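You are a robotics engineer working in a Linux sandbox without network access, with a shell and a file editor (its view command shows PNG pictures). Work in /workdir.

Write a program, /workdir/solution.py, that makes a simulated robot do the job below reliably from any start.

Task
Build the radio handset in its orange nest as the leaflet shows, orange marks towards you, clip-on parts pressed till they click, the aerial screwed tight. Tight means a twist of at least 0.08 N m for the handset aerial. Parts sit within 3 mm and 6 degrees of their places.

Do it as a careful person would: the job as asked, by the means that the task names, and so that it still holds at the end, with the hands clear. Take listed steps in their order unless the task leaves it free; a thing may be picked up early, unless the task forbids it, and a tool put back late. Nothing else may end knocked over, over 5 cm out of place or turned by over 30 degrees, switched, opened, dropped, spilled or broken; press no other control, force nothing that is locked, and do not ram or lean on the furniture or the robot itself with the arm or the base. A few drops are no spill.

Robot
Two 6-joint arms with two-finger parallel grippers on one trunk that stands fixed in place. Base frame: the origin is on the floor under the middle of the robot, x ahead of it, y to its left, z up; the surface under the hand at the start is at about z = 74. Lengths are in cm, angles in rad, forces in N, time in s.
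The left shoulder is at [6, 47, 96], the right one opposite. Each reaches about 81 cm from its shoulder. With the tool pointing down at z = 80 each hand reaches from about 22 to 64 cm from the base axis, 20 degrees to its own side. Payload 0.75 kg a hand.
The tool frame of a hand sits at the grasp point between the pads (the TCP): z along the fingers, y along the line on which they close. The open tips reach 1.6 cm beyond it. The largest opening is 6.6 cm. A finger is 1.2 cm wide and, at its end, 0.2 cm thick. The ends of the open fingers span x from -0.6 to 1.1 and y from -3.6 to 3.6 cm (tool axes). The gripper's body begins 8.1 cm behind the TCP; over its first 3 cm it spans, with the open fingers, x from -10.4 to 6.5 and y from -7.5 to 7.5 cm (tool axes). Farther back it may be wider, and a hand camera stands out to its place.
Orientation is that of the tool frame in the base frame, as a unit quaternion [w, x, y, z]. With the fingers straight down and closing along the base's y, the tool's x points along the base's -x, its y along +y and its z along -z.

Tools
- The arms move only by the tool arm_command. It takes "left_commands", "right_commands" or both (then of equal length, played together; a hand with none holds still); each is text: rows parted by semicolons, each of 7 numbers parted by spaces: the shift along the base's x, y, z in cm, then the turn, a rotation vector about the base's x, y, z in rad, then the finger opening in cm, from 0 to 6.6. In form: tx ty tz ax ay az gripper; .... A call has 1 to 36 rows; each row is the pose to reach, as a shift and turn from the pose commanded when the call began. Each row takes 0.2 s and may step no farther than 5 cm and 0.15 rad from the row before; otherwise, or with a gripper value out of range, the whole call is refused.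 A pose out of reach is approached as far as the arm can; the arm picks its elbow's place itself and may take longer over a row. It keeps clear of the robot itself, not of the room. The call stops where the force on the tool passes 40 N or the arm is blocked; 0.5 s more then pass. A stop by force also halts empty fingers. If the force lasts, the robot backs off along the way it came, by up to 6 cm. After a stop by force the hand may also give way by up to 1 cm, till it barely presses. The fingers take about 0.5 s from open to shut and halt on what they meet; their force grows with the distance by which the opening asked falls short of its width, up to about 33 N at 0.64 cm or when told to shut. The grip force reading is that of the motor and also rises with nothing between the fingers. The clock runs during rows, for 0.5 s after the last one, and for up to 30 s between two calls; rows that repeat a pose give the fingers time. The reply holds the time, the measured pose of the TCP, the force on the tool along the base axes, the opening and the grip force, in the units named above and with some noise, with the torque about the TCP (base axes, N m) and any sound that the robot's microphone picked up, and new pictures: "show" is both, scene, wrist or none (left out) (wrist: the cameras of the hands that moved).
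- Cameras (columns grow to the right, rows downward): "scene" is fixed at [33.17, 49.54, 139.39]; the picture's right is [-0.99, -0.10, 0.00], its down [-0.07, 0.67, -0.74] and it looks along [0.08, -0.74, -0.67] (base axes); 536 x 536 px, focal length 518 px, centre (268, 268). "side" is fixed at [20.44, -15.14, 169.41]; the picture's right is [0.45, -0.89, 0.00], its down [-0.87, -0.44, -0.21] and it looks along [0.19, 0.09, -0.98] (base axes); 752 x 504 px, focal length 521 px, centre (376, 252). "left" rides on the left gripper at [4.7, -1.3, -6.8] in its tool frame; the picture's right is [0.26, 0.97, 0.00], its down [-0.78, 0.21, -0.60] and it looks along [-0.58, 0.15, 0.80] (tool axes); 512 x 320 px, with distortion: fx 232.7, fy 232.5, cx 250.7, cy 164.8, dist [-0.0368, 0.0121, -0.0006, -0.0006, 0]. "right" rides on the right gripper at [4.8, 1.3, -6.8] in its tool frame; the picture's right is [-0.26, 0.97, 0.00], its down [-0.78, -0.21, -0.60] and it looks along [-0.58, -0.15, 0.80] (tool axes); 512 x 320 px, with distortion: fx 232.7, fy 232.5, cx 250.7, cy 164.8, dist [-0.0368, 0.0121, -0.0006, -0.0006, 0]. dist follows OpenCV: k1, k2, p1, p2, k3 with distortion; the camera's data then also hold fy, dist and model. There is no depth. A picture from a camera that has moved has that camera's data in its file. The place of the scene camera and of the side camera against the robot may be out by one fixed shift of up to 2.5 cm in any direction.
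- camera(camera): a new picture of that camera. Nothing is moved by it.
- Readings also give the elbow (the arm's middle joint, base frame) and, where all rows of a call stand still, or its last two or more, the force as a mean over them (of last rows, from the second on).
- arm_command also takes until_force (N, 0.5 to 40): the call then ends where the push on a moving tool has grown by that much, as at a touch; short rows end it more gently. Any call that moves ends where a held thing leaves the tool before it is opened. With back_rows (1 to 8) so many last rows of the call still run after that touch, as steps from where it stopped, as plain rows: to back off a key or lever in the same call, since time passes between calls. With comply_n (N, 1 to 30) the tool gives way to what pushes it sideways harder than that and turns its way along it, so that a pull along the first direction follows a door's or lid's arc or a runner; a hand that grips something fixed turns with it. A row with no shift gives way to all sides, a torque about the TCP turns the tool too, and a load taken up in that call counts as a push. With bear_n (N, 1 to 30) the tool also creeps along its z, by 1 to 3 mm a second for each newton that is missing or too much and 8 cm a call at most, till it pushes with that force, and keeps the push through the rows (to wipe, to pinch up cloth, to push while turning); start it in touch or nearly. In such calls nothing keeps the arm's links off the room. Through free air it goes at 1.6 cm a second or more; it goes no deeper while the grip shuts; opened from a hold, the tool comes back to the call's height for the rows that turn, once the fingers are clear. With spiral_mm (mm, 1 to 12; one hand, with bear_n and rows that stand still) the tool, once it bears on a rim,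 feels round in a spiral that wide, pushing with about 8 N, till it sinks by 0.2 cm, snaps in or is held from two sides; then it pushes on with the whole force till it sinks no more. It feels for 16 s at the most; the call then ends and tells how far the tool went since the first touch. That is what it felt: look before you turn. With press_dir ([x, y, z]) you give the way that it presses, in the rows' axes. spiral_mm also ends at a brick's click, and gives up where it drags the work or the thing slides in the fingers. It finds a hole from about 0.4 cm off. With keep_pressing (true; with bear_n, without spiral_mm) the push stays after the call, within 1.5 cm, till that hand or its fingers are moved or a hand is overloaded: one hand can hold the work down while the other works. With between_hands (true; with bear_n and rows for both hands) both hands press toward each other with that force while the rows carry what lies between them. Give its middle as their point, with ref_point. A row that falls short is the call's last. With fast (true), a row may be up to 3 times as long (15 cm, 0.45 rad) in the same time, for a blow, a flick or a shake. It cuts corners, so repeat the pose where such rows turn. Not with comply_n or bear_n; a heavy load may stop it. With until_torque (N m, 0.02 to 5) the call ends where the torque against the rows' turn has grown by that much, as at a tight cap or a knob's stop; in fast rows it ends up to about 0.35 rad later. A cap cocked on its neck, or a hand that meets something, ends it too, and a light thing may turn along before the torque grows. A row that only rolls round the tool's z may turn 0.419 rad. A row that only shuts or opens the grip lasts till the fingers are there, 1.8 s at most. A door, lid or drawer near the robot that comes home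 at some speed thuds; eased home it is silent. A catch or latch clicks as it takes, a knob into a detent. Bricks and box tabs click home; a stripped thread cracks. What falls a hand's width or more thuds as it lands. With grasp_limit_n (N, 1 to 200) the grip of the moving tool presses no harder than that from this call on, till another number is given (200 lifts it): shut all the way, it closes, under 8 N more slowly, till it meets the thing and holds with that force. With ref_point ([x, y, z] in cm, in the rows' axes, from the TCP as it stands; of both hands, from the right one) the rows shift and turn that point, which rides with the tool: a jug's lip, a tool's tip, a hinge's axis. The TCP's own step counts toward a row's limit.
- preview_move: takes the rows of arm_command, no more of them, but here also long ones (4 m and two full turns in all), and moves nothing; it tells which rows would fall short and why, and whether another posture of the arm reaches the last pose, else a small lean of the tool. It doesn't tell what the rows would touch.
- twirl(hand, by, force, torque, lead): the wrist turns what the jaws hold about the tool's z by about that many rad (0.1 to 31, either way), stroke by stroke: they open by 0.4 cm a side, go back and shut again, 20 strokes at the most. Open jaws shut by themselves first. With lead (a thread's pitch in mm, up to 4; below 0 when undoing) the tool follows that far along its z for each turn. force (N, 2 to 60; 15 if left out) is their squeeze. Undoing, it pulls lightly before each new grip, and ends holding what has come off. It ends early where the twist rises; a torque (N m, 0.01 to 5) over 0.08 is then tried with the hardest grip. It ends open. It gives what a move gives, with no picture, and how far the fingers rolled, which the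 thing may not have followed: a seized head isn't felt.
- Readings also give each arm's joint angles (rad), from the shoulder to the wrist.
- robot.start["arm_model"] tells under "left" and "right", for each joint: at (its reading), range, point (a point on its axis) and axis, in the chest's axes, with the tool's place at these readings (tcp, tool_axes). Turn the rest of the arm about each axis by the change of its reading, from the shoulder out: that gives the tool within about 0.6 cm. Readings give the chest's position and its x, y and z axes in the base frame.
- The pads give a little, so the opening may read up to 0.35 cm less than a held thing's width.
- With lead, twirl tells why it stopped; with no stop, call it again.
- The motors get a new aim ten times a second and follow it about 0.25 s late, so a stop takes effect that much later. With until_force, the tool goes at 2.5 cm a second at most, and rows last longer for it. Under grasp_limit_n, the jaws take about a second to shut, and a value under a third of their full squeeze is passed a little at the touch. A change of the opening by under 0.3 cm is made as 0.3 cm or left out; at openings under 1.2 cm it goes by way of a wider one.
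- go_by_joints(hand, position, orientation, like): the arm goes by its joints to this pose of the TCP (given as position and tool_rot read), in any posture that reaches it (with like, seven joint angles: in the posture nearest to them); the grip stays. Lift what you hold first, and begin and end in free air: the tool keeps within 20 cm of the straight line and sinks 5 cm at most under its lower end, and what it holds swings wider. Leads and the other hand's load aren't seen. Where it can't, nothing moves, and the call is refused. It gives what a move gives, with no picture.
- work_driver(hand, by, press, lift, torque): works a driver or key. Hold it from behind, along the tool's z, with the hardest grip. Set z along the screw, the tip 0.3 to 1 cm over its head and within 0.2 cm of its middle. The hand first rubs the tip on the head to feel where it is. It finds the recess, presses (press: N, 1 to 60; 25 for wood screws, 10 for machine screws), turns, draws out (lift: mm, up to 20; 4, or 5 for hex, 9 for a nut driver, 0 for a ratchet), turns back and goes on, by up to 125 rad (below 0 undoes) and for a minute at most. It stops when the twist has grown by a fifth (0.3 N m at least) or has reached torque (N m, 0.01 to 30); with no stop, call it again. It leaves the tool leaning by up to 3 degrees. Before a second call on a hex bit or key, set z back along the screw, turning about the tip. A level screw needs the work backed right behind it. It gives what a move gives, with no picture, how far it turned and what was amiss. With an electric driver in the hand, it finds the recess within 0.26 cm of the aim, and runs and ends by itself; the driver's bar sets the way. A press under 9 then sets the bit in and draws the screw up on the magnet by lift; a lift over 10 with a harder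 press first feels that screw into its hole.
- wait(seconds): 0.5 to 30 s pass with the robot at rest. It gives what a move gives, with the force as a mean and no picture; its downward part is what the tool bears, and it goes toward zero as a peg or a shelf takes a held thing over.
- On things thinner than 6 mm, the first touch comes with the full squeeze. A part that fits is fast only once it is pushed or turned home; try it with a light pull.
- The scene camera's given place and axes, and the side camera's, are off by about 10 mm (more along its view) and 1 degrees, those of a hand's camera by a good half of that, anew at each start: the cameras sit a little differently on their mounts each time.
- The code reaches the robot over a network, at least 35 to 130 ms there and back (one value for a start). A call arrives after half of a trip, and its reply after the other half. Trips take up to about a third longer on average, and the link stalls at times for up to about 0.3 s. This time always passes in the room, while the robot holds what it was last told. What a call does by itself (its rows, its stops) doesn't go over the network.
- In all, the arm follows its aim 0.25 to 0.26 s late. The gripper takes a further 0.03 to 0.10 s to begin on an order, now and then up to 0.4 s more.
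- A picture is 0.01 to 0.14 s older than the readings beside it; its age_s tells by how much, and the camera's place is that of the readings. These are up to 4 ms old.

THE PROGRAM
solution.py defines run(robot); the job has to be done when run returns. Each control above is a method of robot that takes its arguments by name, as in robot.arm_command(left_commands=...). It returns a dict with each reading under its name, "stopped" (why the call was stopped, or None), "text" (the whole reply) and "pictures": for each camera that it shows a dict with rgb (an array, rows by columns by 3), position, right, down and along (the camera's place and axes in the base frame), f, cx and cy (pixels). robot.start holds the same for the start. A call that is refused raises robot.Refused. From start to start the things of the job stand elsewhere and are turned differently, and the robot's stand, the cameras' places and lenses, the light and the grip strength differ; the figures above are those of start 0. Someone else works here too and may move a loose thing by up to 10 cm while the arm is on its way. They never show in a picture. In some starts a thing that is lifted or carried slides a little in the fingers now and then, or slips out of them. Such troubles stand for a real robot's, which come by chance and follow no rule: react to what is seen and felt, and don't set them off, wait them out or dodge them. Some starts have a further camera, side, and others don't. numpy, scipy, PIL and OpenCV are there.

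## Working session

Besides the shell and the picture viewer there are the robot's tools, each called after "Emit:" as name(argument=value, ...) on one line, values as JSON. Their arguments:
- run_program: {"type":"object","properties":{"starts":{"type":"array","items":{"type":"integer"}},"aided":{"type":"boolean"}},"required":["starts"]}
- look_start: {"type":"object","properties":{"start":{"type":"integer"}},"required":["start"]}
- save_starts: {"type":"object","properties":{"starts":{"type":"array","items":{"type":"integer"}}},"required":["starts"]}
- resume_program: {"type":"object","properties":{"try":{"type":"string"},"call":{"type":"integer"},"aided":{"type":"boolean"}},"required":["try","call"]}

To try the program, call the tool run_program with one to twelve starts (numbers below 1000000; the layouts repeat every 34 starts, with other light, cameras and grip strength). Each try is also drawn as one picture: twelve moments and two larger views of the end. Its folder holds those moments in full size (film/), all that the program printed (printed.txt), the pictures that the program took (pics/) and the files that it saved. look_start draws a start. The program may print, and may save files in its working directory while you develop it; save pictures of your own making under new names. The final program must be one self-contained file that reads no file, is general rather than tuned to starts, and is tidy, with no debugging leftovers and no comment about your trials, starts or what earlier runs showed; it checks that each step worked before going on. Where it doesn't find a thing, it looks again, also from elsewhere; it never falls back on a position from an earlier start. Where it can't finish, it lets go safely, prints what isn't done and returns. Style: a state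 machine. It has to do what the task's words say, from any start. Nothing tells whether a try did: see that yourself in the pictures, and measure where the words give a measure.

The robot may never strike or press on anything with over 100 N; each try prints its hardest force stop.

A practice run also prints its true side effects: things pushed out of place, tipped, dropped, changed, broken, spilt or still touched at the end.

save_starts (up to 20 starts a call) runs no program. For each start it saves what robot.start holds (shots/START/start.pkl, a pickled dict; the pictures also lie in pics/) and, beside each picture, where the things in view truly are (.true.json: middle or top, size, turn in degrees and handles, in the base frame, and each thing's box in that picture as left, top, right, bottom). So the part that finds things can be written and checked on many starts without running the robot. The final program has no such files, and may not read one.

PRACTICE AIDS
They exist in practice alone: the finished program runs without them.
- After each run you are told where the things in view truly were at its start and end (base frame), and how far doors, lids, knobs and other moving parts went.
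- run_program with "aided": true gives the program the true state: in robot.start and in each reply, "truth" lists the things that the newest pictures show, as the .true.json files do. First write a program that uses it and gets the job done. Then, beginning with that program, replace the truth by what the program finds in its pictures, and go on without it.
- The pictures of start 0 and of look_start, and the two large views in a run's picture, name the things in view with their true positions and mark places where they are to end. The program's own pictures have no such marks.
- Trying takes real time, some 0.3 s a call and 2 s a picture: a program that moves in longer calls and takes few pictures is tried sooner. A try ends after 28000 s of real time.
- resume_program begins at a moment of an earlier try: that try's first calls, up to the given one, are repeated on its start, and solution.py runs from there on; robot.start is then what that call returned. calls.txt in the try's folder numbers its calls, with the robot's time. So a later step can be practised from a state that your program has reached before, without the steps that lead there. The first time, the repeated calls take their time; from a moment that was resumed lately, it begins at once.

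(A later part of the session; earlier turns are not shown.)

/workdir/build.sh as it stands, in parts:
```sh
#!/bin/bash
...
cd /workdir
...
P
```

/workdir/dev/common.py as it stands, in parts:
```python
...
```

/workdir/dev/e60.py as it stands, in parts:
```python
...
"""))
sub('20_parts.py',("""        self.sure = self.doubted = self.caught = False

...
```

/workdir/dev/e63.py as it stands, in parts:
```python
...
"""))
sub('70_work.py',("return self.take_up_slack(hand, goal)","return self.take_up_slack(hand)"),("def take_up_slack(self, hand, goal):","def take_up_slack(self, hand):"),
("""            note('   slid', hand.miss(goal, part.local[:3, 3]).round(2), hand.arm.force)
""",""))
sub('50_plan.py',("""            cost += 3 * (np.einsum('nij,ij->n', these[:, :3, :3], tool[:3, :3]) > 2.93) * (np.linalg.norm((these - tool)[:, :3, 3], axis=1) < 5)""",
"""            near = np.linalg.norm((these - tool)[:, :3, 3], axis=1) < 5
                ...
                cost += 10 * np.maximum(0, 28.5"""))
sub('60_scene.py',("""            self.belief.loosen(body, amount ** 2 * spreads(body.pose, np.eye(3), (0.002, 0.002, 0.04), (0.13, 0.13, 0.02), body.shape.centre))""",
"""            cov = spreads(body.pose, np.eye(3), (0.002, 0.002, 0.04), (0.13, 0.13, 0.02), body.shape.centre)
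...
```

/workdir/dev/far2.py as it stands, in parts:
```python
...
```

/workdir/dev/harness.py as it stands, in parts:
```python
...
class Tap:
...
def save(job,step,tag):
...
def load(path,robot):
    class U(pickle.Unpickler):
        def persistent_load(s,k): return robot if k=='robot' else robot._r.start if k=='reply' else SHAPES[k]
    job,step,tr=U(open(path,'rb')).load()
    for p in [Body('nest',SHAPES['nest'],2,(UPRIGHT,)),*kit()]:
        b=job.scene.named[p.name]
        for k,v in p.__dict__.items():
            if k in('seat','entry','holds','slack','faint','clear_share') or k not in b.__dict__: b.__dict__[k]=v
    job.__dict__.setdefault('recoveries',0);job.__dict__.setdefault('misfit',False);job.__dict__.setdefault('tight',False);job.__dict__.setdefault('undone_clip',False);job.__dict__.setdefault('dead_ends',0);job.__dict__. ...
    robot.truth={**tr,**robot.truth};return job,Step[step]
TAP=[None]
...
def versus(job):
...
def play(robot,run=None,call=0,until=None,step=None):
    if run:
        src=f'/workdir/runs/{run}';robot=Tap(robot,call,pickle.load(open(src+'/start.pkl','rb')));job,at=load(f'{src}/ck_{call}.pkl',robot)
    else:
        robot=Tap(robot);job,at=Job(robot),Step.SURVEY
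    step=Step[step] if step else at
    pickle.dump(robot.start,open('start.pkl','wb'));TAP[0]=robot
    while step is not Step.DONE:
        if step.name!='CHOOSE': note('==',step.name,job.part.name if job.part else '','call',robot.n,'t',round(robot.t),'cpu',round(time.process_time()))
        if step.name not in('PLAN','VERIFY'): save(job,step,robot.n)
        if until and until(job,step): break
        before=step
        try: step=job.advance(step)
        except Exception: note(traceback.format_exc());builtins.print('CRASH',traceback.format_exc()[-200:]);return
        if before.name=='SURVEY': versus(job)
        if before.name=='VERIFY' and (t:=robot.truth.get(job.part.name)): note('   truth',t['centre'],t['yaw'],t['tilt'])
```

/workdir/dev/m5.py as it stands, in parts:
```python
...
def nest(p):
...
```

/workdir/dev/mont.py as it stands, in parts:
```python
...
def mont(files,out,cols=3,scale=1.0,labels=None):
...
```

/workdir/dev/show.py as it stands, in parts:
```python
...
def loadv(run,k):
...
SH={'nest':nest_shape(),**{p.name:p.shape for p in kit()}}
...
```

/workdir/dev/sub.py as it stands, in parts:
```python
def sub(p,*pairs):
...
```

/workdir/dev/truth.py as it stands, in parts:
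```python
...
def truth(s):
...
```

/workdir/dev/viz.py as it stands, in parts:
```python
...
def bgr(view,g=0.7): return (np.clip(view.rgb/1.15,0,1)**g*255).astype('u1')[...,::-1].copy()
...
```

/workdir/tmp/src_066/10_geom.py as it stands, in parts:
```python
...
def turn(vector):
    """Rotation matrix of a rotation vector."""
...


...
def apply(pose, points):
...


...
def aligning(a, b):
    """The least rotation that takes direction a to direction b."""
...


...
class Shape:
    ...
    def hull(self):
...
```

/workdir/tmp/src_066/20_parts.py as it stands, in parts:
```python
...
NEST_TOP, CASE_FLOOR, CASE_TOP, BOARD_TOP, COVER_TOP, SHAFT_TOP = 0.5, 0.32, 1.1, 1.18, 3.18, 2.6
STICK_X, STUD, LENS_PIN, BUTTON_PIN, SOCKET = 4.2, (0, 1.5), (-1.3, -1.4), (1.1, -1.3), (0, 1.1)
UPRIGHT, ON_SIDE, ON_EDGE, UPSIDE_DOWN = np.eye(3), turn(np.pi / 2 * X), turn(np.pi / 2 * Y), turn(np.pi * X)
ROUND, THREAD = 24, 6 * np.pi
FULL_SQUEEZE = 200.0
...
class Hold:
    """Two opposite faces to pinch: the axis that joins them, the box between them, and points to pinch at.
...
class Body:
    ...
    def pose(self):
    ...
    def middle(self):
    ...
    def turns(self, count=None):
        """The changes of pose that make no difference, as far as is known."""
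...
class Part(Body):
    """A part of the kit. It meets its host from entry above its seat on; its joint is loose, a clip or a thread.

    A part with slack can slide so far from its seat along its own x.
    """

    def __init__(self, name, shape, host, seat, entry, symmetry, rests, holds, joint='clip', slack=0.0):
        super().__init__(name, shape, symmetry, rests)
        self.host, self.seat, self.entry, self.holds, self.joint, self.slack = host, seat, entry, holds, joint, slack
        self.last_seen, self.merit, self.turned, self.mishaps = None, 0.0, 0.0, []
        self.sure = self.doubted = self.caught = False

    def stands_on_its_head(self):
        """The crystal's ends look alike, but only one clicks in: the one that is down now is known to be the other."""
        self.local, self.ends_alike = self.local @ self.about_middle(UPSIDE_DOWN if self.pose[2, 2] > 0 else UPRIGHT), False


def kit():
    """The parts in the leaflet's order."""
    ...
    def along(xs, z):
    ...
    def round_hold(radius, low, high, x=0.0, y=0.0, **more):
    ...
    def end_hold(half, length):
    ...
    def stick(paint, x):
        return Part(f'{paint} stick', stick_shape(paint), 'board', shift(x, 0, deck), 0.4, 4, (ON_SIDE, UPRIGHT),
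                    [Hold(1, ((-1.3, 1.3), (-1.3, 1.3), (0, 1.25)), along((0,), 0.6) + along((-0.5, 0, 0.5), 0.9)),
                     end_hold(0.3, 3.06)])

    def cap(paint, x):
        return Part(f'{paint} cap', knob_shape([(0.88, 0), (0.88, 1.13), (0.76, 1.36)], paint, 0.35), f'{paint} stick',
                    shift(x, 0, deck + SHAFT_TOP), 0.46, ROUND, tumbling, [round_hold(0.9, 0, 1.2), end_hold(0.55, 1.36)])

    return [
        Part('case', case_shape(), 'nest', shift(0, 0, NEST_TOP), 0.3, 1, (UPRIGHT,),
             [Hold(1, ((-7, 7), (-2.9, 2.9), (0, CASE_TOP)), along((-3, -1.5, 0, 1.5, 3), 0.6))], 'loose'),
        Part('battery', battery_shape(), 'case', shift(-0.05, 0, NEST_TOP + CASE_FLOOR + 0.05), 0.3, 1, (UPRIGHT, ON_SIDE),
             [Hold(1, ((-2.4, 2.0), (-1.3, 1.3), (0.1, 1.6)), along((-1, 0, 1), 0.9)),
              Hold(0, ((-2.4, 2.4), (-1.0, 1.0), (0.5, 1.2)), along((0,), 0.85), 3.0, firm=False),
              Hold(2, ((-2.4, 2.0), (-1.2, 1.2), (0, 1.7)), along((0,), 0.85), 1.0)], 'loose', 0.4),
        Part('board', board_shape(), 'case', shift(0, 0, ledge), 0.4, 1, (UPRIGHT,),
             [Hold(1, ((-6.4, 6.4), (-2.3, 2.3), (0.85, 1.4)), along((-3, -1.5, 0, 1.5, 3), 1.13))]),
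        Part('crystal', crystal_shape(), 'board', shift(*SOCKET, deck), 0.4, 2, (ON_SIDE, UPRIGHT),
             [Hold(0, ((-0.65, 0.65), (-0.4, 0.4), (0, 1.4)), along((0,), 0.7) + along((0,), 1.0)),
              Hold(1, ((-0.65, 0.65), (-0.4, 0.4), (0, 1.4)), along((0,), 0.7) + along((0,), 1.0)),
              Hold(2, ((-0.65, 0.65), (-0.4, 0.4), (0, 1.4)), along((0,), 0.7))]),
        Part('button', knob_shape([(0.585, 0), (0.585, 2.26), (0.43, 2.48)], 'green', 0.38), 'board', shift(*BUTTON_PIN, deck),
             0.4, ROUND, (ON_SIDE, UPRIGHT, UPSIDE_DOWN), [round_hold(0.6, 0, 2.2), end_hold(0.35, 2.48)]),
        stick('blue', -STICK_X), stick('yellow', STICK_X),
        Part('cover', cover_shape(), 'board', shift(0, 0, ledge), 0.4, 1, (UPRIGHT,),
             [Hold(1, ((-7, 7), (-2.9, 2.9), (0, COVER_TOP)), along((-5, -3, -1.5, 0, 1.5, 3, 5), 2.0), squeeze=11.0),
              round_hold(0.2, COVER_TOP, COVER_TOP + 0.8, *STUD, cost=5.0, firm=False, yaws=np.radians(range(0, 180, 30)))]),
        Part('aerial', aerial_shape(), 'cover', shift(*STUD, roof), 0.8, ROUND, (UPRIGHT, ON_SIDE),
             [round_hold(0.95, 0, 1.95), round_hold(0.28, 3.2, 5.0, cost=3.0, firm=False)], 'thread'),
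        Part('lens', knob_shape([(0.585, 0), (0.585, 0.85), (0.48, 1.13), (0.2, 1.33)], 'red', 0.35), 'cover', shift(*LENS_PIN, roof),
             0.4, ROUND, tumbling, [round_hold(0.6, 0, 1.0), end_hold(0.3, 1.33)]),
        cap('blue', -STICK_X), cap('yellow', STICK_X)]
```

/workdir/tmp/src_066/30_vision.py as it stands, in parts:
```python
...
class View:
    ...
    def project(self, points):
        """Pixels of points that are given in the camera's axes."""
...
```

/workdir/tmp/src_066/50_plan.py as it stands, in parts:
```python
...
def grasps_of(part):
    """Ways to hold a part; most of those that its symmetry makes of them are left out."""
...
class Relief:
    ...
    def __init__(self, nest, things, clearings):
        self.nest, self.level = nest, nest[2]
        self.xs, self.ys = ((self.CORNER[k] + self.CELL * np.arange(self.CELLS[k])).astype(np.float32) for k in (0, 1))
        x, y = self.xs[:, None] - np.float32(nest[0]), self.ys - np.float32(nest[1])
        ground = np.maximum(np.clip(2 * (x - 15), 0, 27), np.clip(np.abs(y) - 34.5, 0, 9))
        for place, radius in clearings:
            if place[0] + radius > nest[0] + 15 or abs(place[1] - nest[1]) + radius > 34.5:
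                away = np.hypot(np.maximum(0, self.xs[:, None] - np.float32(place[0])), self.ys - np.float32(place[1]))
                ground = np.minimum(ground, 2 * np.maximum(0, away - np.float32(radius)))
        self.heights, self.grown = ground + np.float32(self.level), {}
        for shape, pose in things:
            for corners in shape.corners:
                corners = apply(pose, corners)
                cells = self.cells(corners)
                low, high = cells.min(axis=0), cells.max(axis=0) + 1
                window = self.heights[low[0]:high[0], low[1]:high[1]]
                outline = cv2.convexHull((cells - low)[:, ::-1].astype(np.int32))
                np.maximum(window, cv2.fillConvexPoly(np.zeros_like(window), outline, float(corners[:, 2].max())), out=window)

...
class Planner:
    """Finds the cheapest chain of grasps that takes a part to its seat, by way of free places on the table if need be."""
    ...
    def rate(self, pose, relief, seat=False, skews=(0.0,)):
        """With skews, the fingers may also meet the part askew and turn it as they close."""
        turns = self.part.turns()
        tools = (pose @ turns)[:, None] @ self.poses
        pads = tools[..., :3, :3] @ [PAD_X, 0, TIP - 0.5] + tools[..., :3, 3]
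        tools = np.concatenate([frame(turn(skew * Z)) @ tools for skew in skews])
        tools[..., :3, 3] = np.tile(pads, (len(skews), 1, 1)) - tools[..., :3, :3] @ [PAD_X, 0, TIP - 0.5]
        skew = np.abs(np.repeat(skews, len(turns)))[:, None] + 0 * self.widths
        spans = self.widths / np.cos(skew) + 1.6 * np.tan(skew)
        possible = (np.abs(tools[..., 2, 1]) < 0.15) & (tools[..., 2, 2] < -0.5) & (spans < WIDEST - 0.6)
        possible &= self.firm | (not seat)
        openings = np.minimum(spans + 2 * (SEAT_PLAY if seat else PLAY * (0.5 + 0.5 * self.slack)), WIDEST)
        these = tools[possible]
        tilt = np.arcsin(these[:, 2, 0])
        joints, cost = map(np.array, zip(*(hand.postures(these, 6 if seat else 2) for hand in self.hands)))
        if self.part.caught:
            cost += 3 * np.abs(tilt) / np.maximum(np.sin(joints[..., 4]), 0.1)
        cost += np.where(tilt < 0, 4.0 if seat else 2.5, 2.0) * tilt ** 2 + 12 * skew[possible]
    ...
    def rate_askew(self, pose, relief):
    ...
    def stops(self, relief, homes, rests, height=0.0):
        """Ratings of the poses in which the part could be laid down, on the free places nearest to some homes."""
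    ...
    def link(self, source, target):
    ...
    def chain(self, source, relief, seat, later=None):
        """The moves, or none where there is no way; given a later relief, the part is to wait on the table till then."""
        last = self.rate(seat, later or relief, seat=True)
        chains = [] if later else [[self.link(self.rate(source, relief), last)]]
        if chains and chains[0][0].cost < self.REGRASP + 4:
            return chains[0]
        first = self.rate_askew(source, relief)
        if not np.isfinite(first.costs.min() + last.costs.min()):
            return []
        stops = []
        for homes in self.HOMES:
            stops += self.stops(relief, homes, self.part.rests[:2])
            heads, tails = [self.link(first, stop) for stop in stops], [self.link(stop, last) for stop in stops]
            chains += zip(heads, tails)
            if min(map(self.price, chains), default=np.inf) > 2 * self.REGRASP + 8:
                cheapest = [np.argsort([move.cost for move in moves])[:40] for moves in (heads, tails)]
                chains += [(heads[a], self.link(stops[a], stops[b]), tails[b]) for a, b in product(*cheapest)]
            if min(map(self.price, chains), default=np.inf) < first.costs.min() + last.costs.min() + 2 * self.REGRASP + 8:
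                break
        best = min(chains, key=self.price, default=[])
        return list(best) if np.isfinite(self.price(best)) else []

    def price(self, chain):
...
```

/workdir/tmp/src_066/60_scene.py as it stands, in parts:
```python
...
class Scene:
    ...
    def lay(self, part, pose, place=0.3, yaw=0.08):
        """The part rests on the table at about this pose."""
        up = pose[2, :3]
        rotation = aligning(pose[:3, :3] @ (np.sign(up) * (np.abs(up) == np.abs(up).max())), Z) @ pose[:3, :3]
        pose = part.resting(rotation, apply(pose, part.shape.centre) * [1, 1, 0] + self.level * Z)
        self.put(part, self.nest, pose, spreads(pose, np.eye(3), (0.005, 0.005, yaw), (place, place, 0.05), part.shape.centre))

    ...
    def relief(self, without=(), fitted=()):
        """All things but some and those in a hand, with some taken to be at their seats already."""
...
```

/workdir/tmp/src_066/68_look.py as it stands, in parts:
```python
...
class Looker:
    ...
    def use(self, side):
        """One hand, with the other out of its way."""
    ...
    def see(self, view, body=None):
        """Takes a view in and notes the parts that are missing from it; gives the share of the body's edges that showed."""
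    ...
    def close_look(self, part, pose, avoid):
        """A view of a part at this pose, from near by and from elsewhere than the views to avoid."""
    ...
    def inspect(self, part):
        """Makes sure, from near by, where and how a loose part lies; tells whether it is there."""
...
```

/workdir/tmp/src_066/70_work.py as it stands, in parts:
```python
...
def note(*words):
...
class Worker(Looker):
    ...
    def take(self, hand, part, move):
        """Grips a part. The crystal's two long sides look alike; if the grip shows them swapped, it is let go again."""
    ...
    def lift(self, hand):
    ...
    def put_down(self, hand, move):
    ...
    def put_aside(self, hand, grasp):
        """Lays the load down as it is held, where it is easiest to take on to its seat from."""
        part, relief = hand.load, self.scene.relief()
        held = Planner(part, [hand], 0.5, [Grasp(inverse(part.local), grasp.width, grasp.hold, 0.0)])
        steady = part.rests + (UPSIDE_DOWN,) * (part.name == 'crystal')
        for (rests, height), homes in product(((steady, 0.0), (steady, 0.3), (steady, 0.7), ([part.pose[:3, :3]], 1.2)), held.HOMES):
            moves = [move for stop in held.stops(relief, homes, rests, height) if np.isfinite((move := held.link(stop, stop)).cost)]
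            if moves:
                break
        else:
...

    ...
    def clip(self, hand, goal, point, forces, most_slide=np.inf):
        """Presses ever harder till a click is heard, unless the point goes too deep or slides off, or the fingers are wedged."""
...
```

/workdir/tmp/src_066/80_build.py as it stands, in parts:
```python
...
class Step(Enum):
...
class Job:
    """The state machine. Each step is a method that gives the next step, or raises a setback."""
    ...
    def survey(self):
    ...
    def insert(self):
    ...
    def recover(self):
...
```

```bash
cd /workdir/dev; cat sub.py; cat > e68.py <<'E'
from sub import *
sub('50_plan.py',
("""        ground = np.maximum(np.clip(2 * (x - 15), 0, 27), np.clip(np.abs(y) - 34.5, 0, 9))
        for place, radius in clearings:
            if place[0] + radius > nest[0] + 15 or abs(place[1] - nest[1]) + radius > 34.5:
                away = np.hypot(np.maximum(0, self.xs[:, None] - np.float32(place[0])), self.ys - np.float32(place[1]))
                ground = np.minimum(ground, 2 * np.maximum(0, away - np.float32(radius)))
""","""        ground = np.maximum(np.clip(2 * (x - 15), 0, 27), np.clip(np.maximum(y - 34.5, -48 - y), 0, 9))
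        for place, radius in clearings:
            if place[0] + radius > nest[0] + 15 or place[1] + radius > nest[1] + 34.5:
                ahead, aside = self.xs[:, None] - np.float32(place[0]), self.ys - np.float32(place[1])
                away = np.hypot(np.maximum(0, ahead), np.maximum(0, aside) if place[1] < nest[1] - 15 else aside)
                ground = np.minimum(ground, 2 * np.maximum(0, away - np.float32(radius)))
"""),
("(np.abs(tools[..., 2, 1]) < 0.15)","(np.abs(tools[..., 2, 1]) < 0.22)"),
("stops += self.stops(relief, homes, self.part.rests[:2])","stops += self.stops(relief, homes, self.part.stands(source))"),
)
sub('20_parts.py',
("""ROUND, THREAD =""","""ON_ENDS = ON_EDGE.T, ON_EDGE
ROUND, THREAD ="""),
("""    A part with slack can slide so far from its seat along its own x.
""","""    A part with slack can slide so far from its seat along its own x. Falls are further ways to rest, once it has been lost.
"""),
("joint='clip', slack=0.0):","joint='clip', slack=0.0, falls=()):"),
("""        self.last_seen, self.merit, self.turned, self.mishaps = None, 0.0, 0.0, []
        self.sure = self.doubted = self.caught = False
""","""        self.falls, self.last_seen, self.merit, self.turned, self.mishaps = falls, None, 0.0, 0.0, []
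        self.sure = self.doubted = self.caught = False

    def stands(self, pose):
        \"\"\"The ways to lay the part down on its way from this pose. One that has fallen over is turned back by way of its end.\"\"\"
        return self.rests[:2] + tuple(rest for rest in self.falls if pose[2, 2] < 0.7 and abs(rest[2, 0]) > 0.99)
"""),
("""                     end_hold(0.3, 3.06)])""","""                     end_hold(0.3, 3.06)], falls=(turn(0.51 * X) @ ON_SIDE,))"""),
("""along((-3, -1.5, 0, 1.5, 3), 0.6))], 'loose'),""","""along((-3, -1.5, 0, 1.5, 3), 0.6))], 'loose',
             falls=(UPSIDE_DOWN, *ON_ENDS)),"""),
("""'loose', 0.4),""","""'loose', 0.4,
             falls=(UPSIDE_DOWN, ON_SIDE.T, ON_ENDS[0])),"""),
("""along((-3, -1.5, 0, 1.5, 3), 1.13))]),""","""along((-3, -1.5, 0, 1.5, 3), 1.13))], falls=(UPSIDE_DOWN, *ON_ENDS)),"""),
("""              round_hold(0.2, COVER_TOP, COVER_TOP + 0.8, *STUD, cost=5.0, firm=False, yaws=np.radians(range(0, 180, 30)))]),""",
"""              Hold(2, ((-7, 7), (-2.9, 2.9), (0, COVER_TOP)), list(product((-2, 2), (-1.8, 1.8), [1.6])), 1.0, 15.0, firm=False),
              round_hold(0.2, COVER_TOP, COVER_TOP + 0.8, *STUD, cost=5.0, firm=False, yaws=np.radians(range(0, 180, 30)))],
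             falls=(turn(-0.19 * X) @ UPSIDE_DOWN, ON_SIDE, ON_SIDE.T, *ON_ENDS)),"""),
)
sub('60_scene.py',
("""        up = pose[2, :3]
        rotation = aligning(pose[:3, :3] @ (np.sign(up) * (np.abs(up) == np.abs(up).max())), Z) @ pose[:3, :3]
""","""        ups = np.vstack([np.eye(3), -np.eye(3), *(rest[2] @ part.turns()[:, :3, :3] for rest in part.falls)])
        rotation = aligning(pose[:3, :3] @ ups[(ups @ pose[2, :3]).argmax()], Z) @ pose[:3, :3]
"""))
sub('70_work.py',
("""        for (rests, height), homes in product(((steady, 0.0), (steady, 0.3), (steady, 0.7), ([part.pose[:3, :3]], 1.2)), held.HOMES):""",
"""        ways = (steady, 0.0), (steady, 0.3), (part.falls, 0.0), (steady, 0.7), ([part.pose[:3, :3]], 1.2)
        for (rests, height), homes in product(ways, held.HOMES):"""))
E
python e68.py && cd .. && ./build.sh && cd dev && sed -i "s/if k in('seat','entry','holds','slack','faint','clear_share')/if k in('seat','entry','holds','slack','faint','clear_share','falls','rests')/" harness.py && python - <<'E'
from common import *
for p in kit():
    for r in p.falls:
        h=p.shape.hull@r[2];k=np.argsort(h)[:40];k=k[h[k]<h.min()+.06]
        print(p.name,r[2].round(2),'support',(p.shape.hull[k]@r.T)[:,:2].min(0).round(1),(p.shape.hull[k]@r.T)[:,:2].max(0).round(1),'c',(r@p.shape.centre).round(1), (r@p.shape.centre)[2]-h.min())
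    t=time.time();print(p.name,len(grasps_of(p)),round(time.time()-t,1))
E
OPENBLAS_NUM_THREADS=1 python far2.py | grep -v "flat inf"
```

```text
def sub(p,*pairs):
    p='/workdir/src/'+p if not p.startswith('/') else p
    s=open(p).read()
    for a,b in pairs:
        assert s.count(a)==1,(p,a,s.count(a))
        s=s.replace(a,b)
    open(p,'w').write(s)
def cut(p,a,b,new=''):
    p='/workdir/src/'+p if not p.startswith('/') else p
    s=open(p).read();assert s.count(a)==1,(a,s.count(a));i=s.index(a);j=s.index(b,i+1) if b else len(s)
    open(p,'w').write(s[:i]+new+s[j:])
case [ 0.  0. -1.] support [-6.7 -2.6] [6.7 2.6] c [ 0.  -0.  -0.7] 0.7200000000000003
case [1. 0. 0.] support [-1.1 -2.9] [-0.   2.9] c [-0.7  0.   0. ] 7.0
case [-1.  0.  0.] support [ 0.  -2.9] [1.1 2.9] c [0.7 0.  0. ] 7.0
case 2202 2.2
battery [ 0.  0. -1.] support [-2.3 -1.3] [2.1 1.2] c [ 0.  -0.  -0.9] 0.7950000000000002
battery [ 0. -1.  0.] support [-2.3  0.1] [2.1 1.7] c [0.  0.9 0. ] 1.25
battery [1. 0. 0.] support [-1.7 -1.2] [-0.1  1.2] c [-0.9  0.   0. ] 2.37
battery 2372 1.1
board [ 0.  0. -1.] support [-5.8 -1.7] [5.8 1.6] c [ 0.  -0.  -0.8] 0.755
board [1. 0. 0.] support [-1.2 -2.3] [-0.   2.3] c [-0.8  0.   0. ] 6.4
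board [-1.  0.  0.] support [ 0.  -2.3] [1.2 2.3] c [0.8 0.  0. ] 6.4
board 2094 1.9
crystal 1167 0.5
button 1236 0.6
blue stick [ 0.    0.87 -0.49] support [-1.3 -2.5] [ 1.3 -0.5] c [ 0.  -1.3 -0.7] 1.0087345400245735
blue stick 1017 0.5
yellow stick [ 0.    0.87 -0.49] support [-1.3 -2.5] [ 1.3 -0.5] c [ 0.  -1.3 -0.7] 1.0087345400245735
yellow stick 1017 0.5
cover [ 0.    0.19 -0.98] support [-1.3  1. ] [-1.3  1. ] c [ 0.  -0.4 -2. ] 1.7823578428350189
cover [0. 1. 0.] support [-7.  -3.2] [ 7. -0.] c [ 0. -2.  0.] 2.9
cover [ 0. -1.  0.] support [-7.  0.] [7.  3.2] c [0. 2. 0.] 2.9
cover [1. 0. 0.] support [-3.2 -2.9] [-0.   2.9] c [-2.  0.  0.] 7.0
cover [-1.  0.  0.] support [ 0.  -2.9] [3.2 2.9] c [2. 0. 0.] 7.0
cover 4340 5.1
aerial 1703 0.9
lens 360 0.1
blue cap 572 0.2
yellow cap 572 0.3
22 blue stick [ 71.7 -18.6  75.3] [ 20. -26.] 71.6 flat 9.7 real 9.7
22 blue stick [ 71.7 -18.6  75.3] [ 20. -26.] 71.6 flat 9.5 real 9.5
22 blue stick [ 71.7 -18.6  75.3] [ 20. -26.] 71.6 flat 9.3 real 9.3
2 aerial [65.7  0.  78.4] [14. -7.] 76.0 flat 18.0 real inf
2 blue cap [ 72.5 -17.8  74.7] [ 21. -25.] 72.6 flat 7.2 real 7.2
6 yellow cap [ 71.6 -21.9  74.7] [ 25. -24.] 70.3 flat 3.8 real 3.8
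6 yellow cap [ 72.7 -19.   74.7] [ 26. -21.] 72.4 flat 6.3 real 6.3
6 yellow cap [ 69.8 -19.1  74.7] [ 23. -21.] 69.6 flat 3.4 real 3.4
6 yellow cap [ 70.3 -19.2  74.7] [ 24. -21.] 70.0 flat 3.6 real 3.6
6 yellow cap [ 71.9 -19.   74.7] [ 25. -21.] 71.6 flat 5.9 real 5.9
6 yellow cap [ 72.  -18.5  74.7] [ 25. -21.] 71.8 flat 6.0 real 6.0
6 yellow cap [ 74.3 -20.5  74.7] [ 28. -23.] 73.2 flat 12.8 real 12.8
10 blue cap [62.7  0.9 74.7] [11.  4.] 73.1 flat 11.2 real inf
16 blue stick [ 69.7 -14.8  75.3] [ 23. -22.] 71.3 flat 6.0 real 6.0
20 blue cap [ 71.2 -13.6  74.7] [ 19. -20.] 73.3 flat 12.4 real 12.4
22 blue stick [ 69.  -10.4  75.3] [ 17. -18.] 72.9 flat 12.4 real 12.4
22 blue stick [ 72.1 -17.7  75.3] [ 20. -25.] 72.3 flat 11.7 real 11.7
22 blue stick [ 72.6 -19.9  75.3] [ 21. -27.] 71.9 flat 4.6 real 4.6
28 lens [58.3 -1.6 74.7] [7. 6.] 69.3 flat 3.8 real inf
28 yellow cap [63.  -1.6 74.7] [11.  6.] 72.9 flat 9.1 real inf
28 yellow cap [63.6 -0.4 74.7] [12.  8.] 74.1 flat 20.3 real inf
5 blue cap [58.  -3.3 74.7] [ 6. -5.] 67.9 flat 2.7 real inf
15 lens [64.6  3.5 74.7] [18. 12.] 73.0 flat 13.8 real inf
19 yellow stick [ 68.8 -14.7  75.3] [ 22. -22.] 70.6 flat 9.2 real 10.4
19 yellow stick [ 69.9 -15.   75.3] [ 23. -22.] 71.5 flat 4.1 real 4.1
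19 yellow stick [ 71.3 -16.9  75.3] [ 24. -24.] 71.9 flat 8.1 real 8.1
23 blue cap [63.9  1.3 74.7] [13. -1.] 73.8 flat 17.0 real inf
23 blue cap [59.4  2.3 74.7] [8. 0.] 69.7 flat 3.5 real inf
23 blue cap [62.3  2.  74.7] [11.  0.] 72.0 flat 6.1 real inf
23 blue cap [64.   1.9 74.7] [13. -0.] 73.5 flat 15.8 real inf
27 blue cap [ 69.7 -10.2  74.7] [ 18. -12.] 73.5 flat 13.6 real inf
27 blue cap [69.  -8.7 74.7] [ 17. -11.] 73.7 flat 15.4 real inf
```

```bash
cd /workdir/dev; sed -i 's/turn(-0.19 \* X) @ UPSIDE_DOWN/turn(-0.17 * X) @ UPSIDE_DOWN/' ../src/20_parts.py; cat > x68.py <<'E'
from harness import *
def flipmove(w,part,rest,homes=None):
    sc=w.scene;pl=Planner(part,list(w.hands.values()));rel=sc.relief(without=[part])
    first=pl.rate_askew(part.pose,rel)
    ends=pl.stops(rel,homes or pl.HOMES[1],[rest])
    direct=min((pl.link(first,e) for e in ends),key=lambda m:m.cost)
    if direct.cost<22: return [direct]
    mids=pl.stops(rel,pl.HOMES[0],[r for r in part.falls if abs(r[2,0])>.99]+list(part.rests))
    heads=[pl.link(first,m) for m in mids];o=np.argsort([h.cost for h in heads])[:150]
    ch=min(((heads[a],pl.link(mids[a],e)) for a in o for e in ends),key=pl.price)
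    if np.isfinite(pl.price(ch)): return ch
    a=min(range(len(mids)),key=lambda a:heads[a].cost+(0 if abs(mids[a].pose[2,0])>.99 else 10));return [heads[a]]
def flip(job,name,rest,homes=None):
    w=job.worker;part=job.scene.named[name];job.part=part
    for k in range(4):
        if part.known and part.pose[2,:3]@rest[2]>.99: break
        note('== FLIP',name,'call',job.robot.n,'t',round(job.robot.t),'cpu',round(time.process_time()))
        try:
            if not part.sure and not w.inspect(part): note('lost');return
            ch=flipmove(w,part,rest,homes);job.move=m=ch[0]
            note('   plan',[(m.side,round(float(m.cost),1),round(float(np.degrees(np.arcsin(m.drop[2,0])))),m.target[2,:3].round(1)) for m in ch])
            if not np.isfinite(m.cost): return
            h=job.hand=w.use(m.side)
            if not w.take(h,part,m): continue
            w.lift(h);w.put_down(h,m);part.sure=True
            t=job.robot.truth[name];note('   truth',t['centre'],t['yaw'],t['tilt'],part.middle.round(1))
        except Setback as e:
            note('>> ',e);job.recover()
            if not part.known: return
    vs=[]
    for k in range(3):
        vs.append(w.close_look(part,part.pose,vs));w.see(vs[-1],part)
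    part.last_seen=part.middle;save(job,Step.CHOOSE,job.robot.n);note('   saved',job.robot.n)
def go(robot,todo):
    robot=Tap(robot);job=Job(robot);pickle.dump(robot.start,open('start.pkl','wb'));TAP[0]=robot
    job.survey();versus(job);save(job,Step.CHOOSE,robot.n)
    for name,k in todo:
        try: flip(job,name,job.scene.named[name].falls[k])
        except Exception: note(traceback.format_exc())
E
cd ..; ./build.sh; cat > solution.py <<'E'
import sys; sys.path.insert(0,'/workdir/dev')
from x68 import *
def run(robot): go(robot,[('battery',0),('case',0),('board',0),('cover',0),('blue stick',0)])
E
```

```text
(no output)
```

Emit:
run_program(starts=[163], aided=true)

```text
start 163: the program ran to its end; ended at 746 s after 155 calls; force stops 0; side effects: none; picture: runs/068_start163/film.png
truly, at the start (base frame, cm): handset case middle [38.4, -1.4, 74.8], turned 29.0 degrees; nine-volt battery middle [44.3, -12.1, 74.8], turned -165.0 degrees; circuit board middle [56.7, 19.9, 74.8], turned -156.0 degrees; radio crystal middle [44.3, 12.1, 74.4], turned -76.0 degrees; green power button middle [46.7, 24.1, 74.6], turned 63.0 degrees; blue stick unit middle [38.5, 8.5, 75.3], turned 74.0 degrees; yellow stick unit middle [45.3, -19.2, 75.3], turned 59.0 degrees; handset cover middle [62.5, 2.1, 76.0], turned -85.0 degrees; handset aerial middle [52.7, -19.8, 78.5], turned -62.0 degrees; red lamp lens middle [32.3, 9.5, 74.7], turned -101.0 degrees; blue thumb cap middle [61.6, -11.8, 74.7], turned 62.0 degrees; yellow thumb cap middle [42.9, 7.8, 74.7], turned 80.0 degrees; new white gear middle [45.2, 40.5, 75.1], turned -90.0 degrees
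truly, at the end (base frame, cm): handset case middle [37.5, -15.8, 74.8], turned -90.0 degrees; nine-volt battery middle [38.7, 28.1, 74.8], turned 0.0 degrees; circuit board middle [52.8, 22.9, 74.8], turned 75.0 degrees; radio crystal middle [44.3, 12.1, 74.4], turned -76.0 degrees; green power button middle [46.7, 24.1, 74.6], turned 63.0 degrees; blue stick unit middle [38.7, 23.1, 75.0], turned -180.0 degrees; yellow stick unit middle [45.3, -19.2, 75.3], turned 59.0 degrees; handset cover middle [60.0, 8.7, 76.0], turned -90.0 degrees; handset aerial middle [52.7, -19.8, 78.5], turned -62.0 degrees; red lamp lens middle [32.3, 9.5, 74.7], turned -101.0 degrees; blue thumb cap middle [61.6, -11.8, 74.7], turned 62.0 degrees; yellow thumb cap middle [42.9, 7.8, 74.7], turned 80.0 degrees; new white gear middle [45.2, 40.5, 75.1], turned -90.0 degrees; green gear middle [52.2, 50.9, 76.2], turned -90.0 degrees; orange gear middle [52.2, 54.2, 75.9], turned -90.0 degrees; green cell middle [48.5, -61.2, 76.1], turned -50.0 degrees
```

```bash
cd /workdir; grep -v "^   find\|^   \[v" runs/068_start163/notes.txt | sed -n '/FLIP/,$p' | cut -c1-200
```

```text
== FLIP battery call 21 t 96 cpu 69
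   see nest:0.68 case:0.77 cover:0.85 battery:0.82 yellow stick:0.69 | [-0.   -0.   -0.    0.11  0.33  0.04]
   inspect battery 0.82 0.82 0.38 [-0.01 -0.01 -0.    0.11  0.29 -0.03]
   plan [('right', 5.5, 45, array([1., 0., 0.])), ('left', 4.9, 38, array([ 0.,  0., -1.]))]
   see case:0.69 battery:0.82 nest:0.77 yellow stick:0.73 cover:0.73 | [-0.   -0.   -0.   -0.05 -0.03 -0.  ]
   miss [-0.07  0.07  0.05]
   width 2.5 of 2.6 miss [0.03 0.12 0.04] 32.1
   see nest:0.68 case:0.77 yellow stick:0.70 battery:0.70 cover:0.79 | [-0.    0.    0.01 -0.13 -0.03  0.08]
   see case:0.78 blue stick:0.90 nest:0.98 lens:0.98 battery:0.71 yellow cap:0.95 | [-0.    0.01  0.01  0.   -0.02  0.01]
   miss [-0.08  0.09 -0.12]
   see case:0.76 nest:0.98 battery:0.82 blue stick:0.96 lens:0.98 yellow cap:0.93 | [-0.    0.    0.    0.01 -0.01 -0.12]
   truth [34.9, 4.1, 76.4] -180.0 90 [35.8  4.1 76.8]
== FLIP battery call 33 t 185 cpu 100
   plan [('left', 5.0, 38, array([ 0.,  0., -1.]))]
   see nest:0.73 case:0.69 cover:0.89 blue stick:0.75 yellow cap:0.97 battery:0.71 yellow stick:0.78 aerial:0.86 | [ 0.   -0.   -0.    0.01 -0.02 -0.07]
   miss [-0.08 -0.05 -0.07]
   width 2.5 of 2.6 miss [-0.03 -0.11 -0.06] 33.0
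   see nest:0.73 case:0.65 battery:0.84 blue stick:0.71 aerial:0.88 cover:0.87 yellow cap:0.95 yellow stick:0.74 | [-0.01  0.01  0.    0.08 -0.02 -0.04]
   see battery:0.90 | [-0.   -0.02 -0.    0.01 -0.01 -0.02]
   miss [-0.06  0.12  0.14]
   see battery:0.77 | [-0.   -0.   -0.    0.03 -0.02 -0.02]
   truth [38.7, 28.1, 74.8] 0.0 180 [39.6 28.  75.2]
   see battery:0.87 button:0.80 board:0.73 | [-0.   -0.    0.   -0.03  0.01 -0.02]
   see board:0.74 battery:0.88 blue stick:0.73 case:0.82 button:0.73 | [-0.   -0.    0.   -0.09 -0.06 -0.01]
   see board:0.76 battery:0.86 button:0.82 cover:0.42 | [-0.   -0.    0.   -0.01 -0.03  0.01]
   saved 47
== FLIP case call 47 t 233 cpu 115
   see nest:0.71 cover:0.88 case:0.75 board:0.80 yellow stick:0.73 aerial:0.88 yellow cap:0.88 blue stick:0.91 | [ 0.    0.    0.   -0.08  0.01 -0.  ]
   inspect case 0.75 0.71 0.36 [ 0.01  0.    0.   -0.07  0.    0.01]
   plan [('right', 4.1, 60, array([-1.,  0.,  0.])), ('right', 3.6, -38, array([ 0.,  0., -1.]))]
   see nest:0.71 cover:0.81 case:0.71 board:0.67 lens:0.95 yellow cap:0.92 | [-0.   -0.    0.    0.06  0.01 -0.02]
   miss [-0.03 -0.02  0.04]
   width 5.71 of 5.8 miss [0.11 0.07 0.04] 32.4
   see nest:0.72 cover:0.83 case:0.64 board:0.60 yellow cap:0.98 | [ 0.   -0.01  0.    0.16 -0.01  0.1 ]
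   see case:0.67 | [-0.   -0.   -0.    0.03 -0.    0.  ]
   miss [ 0.05  0.04 -0.06]
   see case:0.67 aerial:0.89 cover:0.66 | [ 0.   -0.    0.    0.    0.01 -0.12]
   truth [38.9, -16.0, 81.0] 120.0 90 [ 39.7 -16.1  81.3]
== FLIP case call 59 t 293 cpu 147
   plan [('right', 3.6, -38, array([ 0.,  0., -1.]))]
   see nest:0.72 case:0.93 yellow stick:0.79 | [-0.    0.01 -0.    0.04  0.03 -0.  ]
   miss [ 0.05 -0.05  0.02]
   width 5.71 of 5.8 miss [0.09 0.09 0.02] 32.9
   see case:0.93 nest:0.53 yellow stick:0.77 | [ 0.   -0.01 -0.    0.31  0.01 -0.06]
   see case:0.99 | [-0.   -0.    0.    0.02  0.   -0.01]
   miss [-0.13  0.08  0.15]
   see case:0.99 | [-0.   -0.    0.    0.07 -0.02 -0.01]
   truth [37.5, -15.8, 74.8] -90.0 180 [ 38.5 -16.1  75.1]
   see case:0.97 yellow stick:0.65 | [ 0.    0.   -0.   -0.17  0.13 -0.02]
   see case:0.66 yellow stick:0.76 | [ 0.   -0.    0.   -0.01 -0.02  0.01]
   see nest:0.71 cover:0.86 case:0.73 yellow stick:0.78 blue stick:0.78 | [-0.    0.    0.    0.01  0.05  0.01]
   saved 72
== FLIP board call 72 t 342 cpu 163
   see board:0.81 cover:0.80 nest:0.87 button:0.85 | [-0.    0.    0.   -0.02 -0.05 -0.01]
   inspect board 0.81 0.79 0.61 [-0.01  0.    0.   -0.   -0.06  0.  ]
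   plan [('left', 3.9, 52, array([1., 0., 0.])), ('left', 5.5, -38, array([ 0.,  0., -1.]))]
   see board:0.76 cover:0.58 button:0.92 | [0.   0.   0.   0.   0.01 0.02]
   miss [ 0.03 -0.07 -0.02]
   width 4.49 of 4.6 miss [ 0.15 -0.05 -0.01] 32.9
   see board:0.61 | [ 0.01  0.   -0.   -0.05 -0.    0.07]
   see board:0.60 nest:0.54 yellow cap:0.96 blue stick:0.95 | [-0.   -0.    0.   -0.02 -0.01 -0.  ]
   miss [0.04 0.04 0.09]
   see nest:0.76 board:0.71 blue stick:0.83 button:0.89 yellow cap:0.94 battery:0.74 crystal:0.79 | [-0.    0.   -0.01  0.03 -0.1  -0.03]
   truth [38.7, 16.0, 80.4] 60.0 90 [39.6 16.  80.8]
== FLIP board call 84 t 397 cpu 192
   plan [('left', 5.5, -38, array([ 0.,  0., -1.]))]
   see nest:0.75 board:0.77 cover:0.82 battery:0.82 blue stick:0.72 lens:0.85 | [-0.01  0.    0.   -0.01  0.05 -0.08]
   miss [-0.04 -0.01  0.01]
   width 4.49 of 4.6 miss [-0.01  0.07  0.06] 33.0
   see nest:0.71 board:0.84 battery:0.96 cover:0.68 blue stick:0.63 lens:0.93 | [ 0.01 -0.   -0.01  0.13  0.02  0.04]
   see nest:0.83 aerial:0.86 case:0.76 button:0.93 board:0.69 | [-0.    0.03  0.01 -0.49 -0.02  0.13]
   miss [ 0.08 -0.17  0.06]
   see nest:0.84 board:0.77 aerial:0.86 case:0.70 button:0.87 cover:0.80 | [-0.    0.    0.    0.12 -0.01 -0.03]
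   truth [52.8, 22.9, 74.8] 75.0 180 [53.7 22.9 75.2]
   see nest:0.72 board:0.91 battery:0.86 cover:0.58 button:0.96 case:0.60 blue stick:0.84 | [-0.    0.    0.   -0.07 -0.01  0.  ]
   see board:0.75 nest:0.62 battery:0.80 button:0.72 | [ 0.   -0.    0.   -0.03  0.04  0.02]
   see nest:0.81 cover:0.85 board:0.78 button:0.89 | [-0.    0.    0.    0.03 -0.01 -0.  ]
   saved 97
== FLIP cover call 97 t 449 cpu 209
   see nest:0.78 cover:0.80 | [-0.    0.   -0.    0.01 -0.04 -0.  ]
   inspect cover 0.8 0.85 0.41 [-0.01  0.   -0.01  0.03 -0.05 -0.04]
   plan [('left', 13.9, -53, array([0., 0., 1.]))]
   see blue cap:0.97 cover:0.19 | [-0.  0. -0.  0.  0. -0.]
>>  the cover is not where it was
== FLIP cover call 100 t 493 cpu 247
   plan [('left', 13.8, -53, array([0., 0., 1.]))]
   see blue cap:0.97 cover:0.18 | [-0.  0. -0.  0.  0. -0.]
>>  the cover is not where it was
== FLIP cover call 102 t 526 cpu 277
   plan [('left', 13.8, -53, array([0., 0., 1.]))]
   see blue cap:0.97 cover:0.18 | [-0.  0. -0.  0.  0. -0.]
>>  the cover is not where it was
== FLIP cover call 104 t 557 cpu 305
   plan [('left', 13.8, -53, array([0., 0., 1.]))]
   see blue cap:0.97 cover:0.13 | [-0. -0. -0.  0.  0. -0.]
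>>  the cover is not where it was
   see nest:0.77 cover:0.05 | [-0.  0.  0. -0.  0. -0.]
   see nest:0.82 board:0.66 cover:0.03 | [ 0. -0. -0.  0.  0.  0.]
   see nest:0.78 case:0.67 yellow stick:0.77 aerial:0.89 cover:0.03 | [ 0. -0.  0. -0.  0. -0.]
   saved 111
== FLIP blue stick call 111 t 618 cpu 340
   see nest:0.58 blue stick:0.67 lens:0.96 yellow cap:0.92 | [ 0.    0.01  0.    0.03 -0.01 -0.01]
   inspect blue stick 0.67 0.69 0.6 [-0.    0.01  0.01  0.05 -0.17 -0.05]
   plan [('left', 0.6, 14, array([ 0. ,  0.9, -0.5]))]
   see nest:0.82 battery:0.90 blue stick:0.84 lens:0.97 yellow cap:0.94 button:0.87 | [-0.   -0.    0.   -0.05  0.01  0.05]
   miss [-0.1   0.01 -0.01]
   width 2.47 of 2.6 miss [-0.11  0.19 -0.1 ] 33.5
   see nest:0.77 battery:0.91 yellow cap:0.96 blue stick:0.93 lens:0.92 | [-0.   -0.   -0.   -0.05  0.02  0.15]
   see board:0.68 blue stick:0.87 battery:0.77 button:0.92 | [ 0.    0.   -0.   -0.    0.01 -0.  ]
   miss [-0.01  0.16 -0.12]
   see board:0.74 blue stick:0.79 nest:0.62 button:0.87 battery:0.80 | [-0.01 -0.   -0.    0.09 -0.04 -0.05]
   truth [43.7, 19.2, 75.0] -30.0 120 [44.5 19.1 75.3]
== FLIP blue stick call 122 t 655 cpu 353
   plan [('left', 0.3, -1, array([ 0. ,  0.9, -0.5]))]
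   see board:0.75 nest:0.65 blue stick:0.87 button:0.75 yellow cap:0.98 battery:0.79 cover:0.25 | [ 0.   -0.    0.    0.03  0.03  0.02]
   miss [-0.03 -0.04 -0.04]
   width 2.47 of 2.6 miss [-0.02  0.07 -0.06] 32.8
   see board:0.77 blue stick:0.97 nest:0.88 button:0.70 battery:0.74 cover:0.12 | [ 0.   -0.03  0.   -0.04  0.03  0.02]
   see board:0.77 yellow cap:0.94 button:0.89 blue stick:0.95 battery:0.86 | [ 0.   -0.   -0.   -0.    0.01 -0.01]
   miss [-0.05  0.2  -0.04]
   see blue stick:0.89 board:0.72 nest:0.59 button:0.90 yellow cap:0.91 battery:0.85 | [ 0.   -0.    0.    0.1  -0.02 -0.05]
   truth [38.7, 22.2, 75.0] -90.0 120 [39.5 22.2 75.3]
== FLIP blue stick call 132 t 680 cpu 364
   plan [('left', 0.3, 1, array([ 0. ,  0.9, -0.5]))]
   see battery:0.91 blue stick:0.75 button:0.74 board:0.62 | [ 0.   -0.   -0.    0.01 -0.01 -0.01]
   miss [0.05 0.07 0.01]
   width 2.47 of 2.6 miss [ 0.14 -0.05 -0.  ] 33.6
   see battery:0.96 button:0.72 blue stick:0.65 | [-0.01 -0.   -0.    0.07  0.02  0.04]
   see board:0.80 blue stick:0.76 button:0.73 battery:0.69 crystal:0.71 | [-0.   -0.04  0.    0.13 -0.   -0.02]
   miss [0.06 0.02 0.02]
   see board:0.82 battery:0.94 nest:0.79 blue stick:0.71 button:0.80 crystal:0.73 | [-0.01 -0.    0.    0.02  0.06  0.07]
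   truth [38.7, 22.0, 75.0] -165.0 120 [39.6 22.  75.3]
== FLIP blue stick call 142 t 710 cpu 374
   plan [('left', 0.3, 1, array([ 0. ,  0.9, -0.5]))]
   see board:0.81 nest:0.78 blue stick:0.76 battery:0.75 button:0.78 crystal:0.69 | [ 0.01 -0.   -0.    0.01  0.01  0.01]
   miss [-0.04  0.11  0.01]
   width 2.5 of 2.6 miss [-0.03  0.11 -0.01] 33.3
   see board:0.80 battery:0.82 blue stick:0.73 button:0.75 crystal:0.70 | [-0.01 -0.04  0.    0.13  0.01 -0.09]
   see board:0.72 battery:0.85 button:0.79 blue stick:0.71 | [ 0.   -0.01  0.    0.07  0.   -0.01]
   miss [0.01 0.16 0.1 ]
   see board:0.84 battery:0.79 button:0.84 blue stick:0.71 crystal:0.74 | [ 0.   -0.   -0.    0.01 -0.02  0.03]
   truth [38.7, 23.1, 75.0] -180.0 120 [39.6 23.1 75.3]
   see board:0.83 nest:0.82 battery:0.82 blue stick:0.74 button:0.85 cover:0.25 | [-0.   -0.    0.   -0.01  0.01 -0.  ]
   see blue stick:0.92 battery:0.78 button:0.91 board:0.62 | [ 0.    0.   -0.   -0.02 -0.01  0.01]
   see board:0.79 battery:0.91 blue stick:0.82 button:0.81 | [ 0.   -0.   -0.   -0.01  0.   -0.  ]
   saved 155
```

View /workdir/runs/068_start163/film.png

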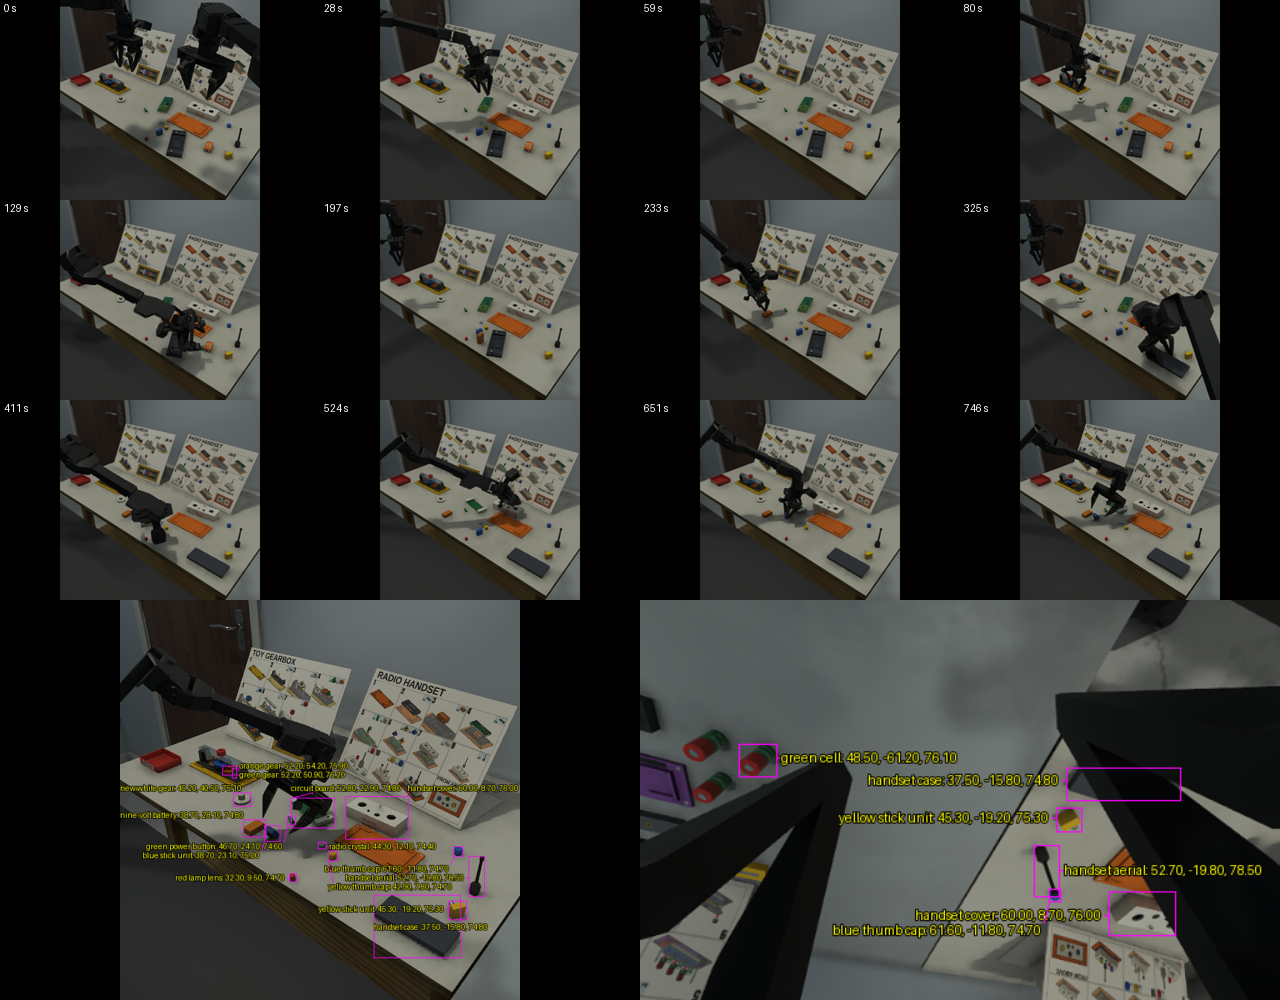

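```bash
cd /workdir/dev; ls ../runs/068_start163/*.pkl | xargs -n1 basename | tr '\n' ' '; cat > zz.py <<'E'
from show import *
run=sys.argv[1];ims=[]
for a in sys.argv[2:]:
    k,n=a.split(':');d,v=loadv(run,int(k));P=d['post'][n];sh=SH[n]
    px=v.project(apply(P,sh.hull));c=(px.min(0)+px.max(0))/2;r=np.ptp(px,axis=0).max()/2+8;s=200/r
    M=np.array([[s,0,200-s*c[0]],[0,s,200-s*c[1]]])
    im=cv2.warpAffine(viz.bgr(v),M,(400,400),flags=cv2.INTER_CUBIC);ims.append(im)
mont(ims,'/workdir/tmp/a.png',4,labels=sys.argv[2:])
E
python zz.py 068_start163 22:battery 45:battery 46:battery 47:battery 70:case 71:case 72:case 60:case 95:board 96:board 97:board 85:board
```

```text
ck_111.pkl ck_155.pkl ck_21.pkl ck_47.pkl ck_72.pkl ck_97.pkl start.pkl v006.pkl v007.pkl v009.pkl v011.pkl v012.pkl v013.pkl v014.pkl v015.pkl v017.pkl v018.pkl v019.pkl v020.pkl v021.pkl v022.pkl v024.pkl v028.pkl v029.pkl v033.pkl v035.pkl v039.pkl v040.pkl v044.pkl v045.pkl v046.pkl v047.pkl v048.pkl v050.pkl v054.pkl v055.pkl v059.pkl v060.pkl v064.pkl v065.pkl v069.pkl v070.pkl v071.pkl v072.pkl v074.pkl v075.pkl v079.pkl v080.pkl v084.pkl v085.pkl v089.pkl v090.pkl v094.pkl v095.pkl v096.pkl v097.pkl v098.pkl v099.pkl v101.pkl v103.pkl v105.pkl v107.pkl v109.pkl v111.pkl v112.pkl v113.pkl v117.pkl v118.pkl v122.pkl v123.pkl v127.pkl v128.pkl v132.pkl v133.pkl v137.pkl v138.pkl v142.pkl v143.pkl v147.pkl v148.pkl v152.pkl v153.pkl v154.pkl v155.pkl 
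```

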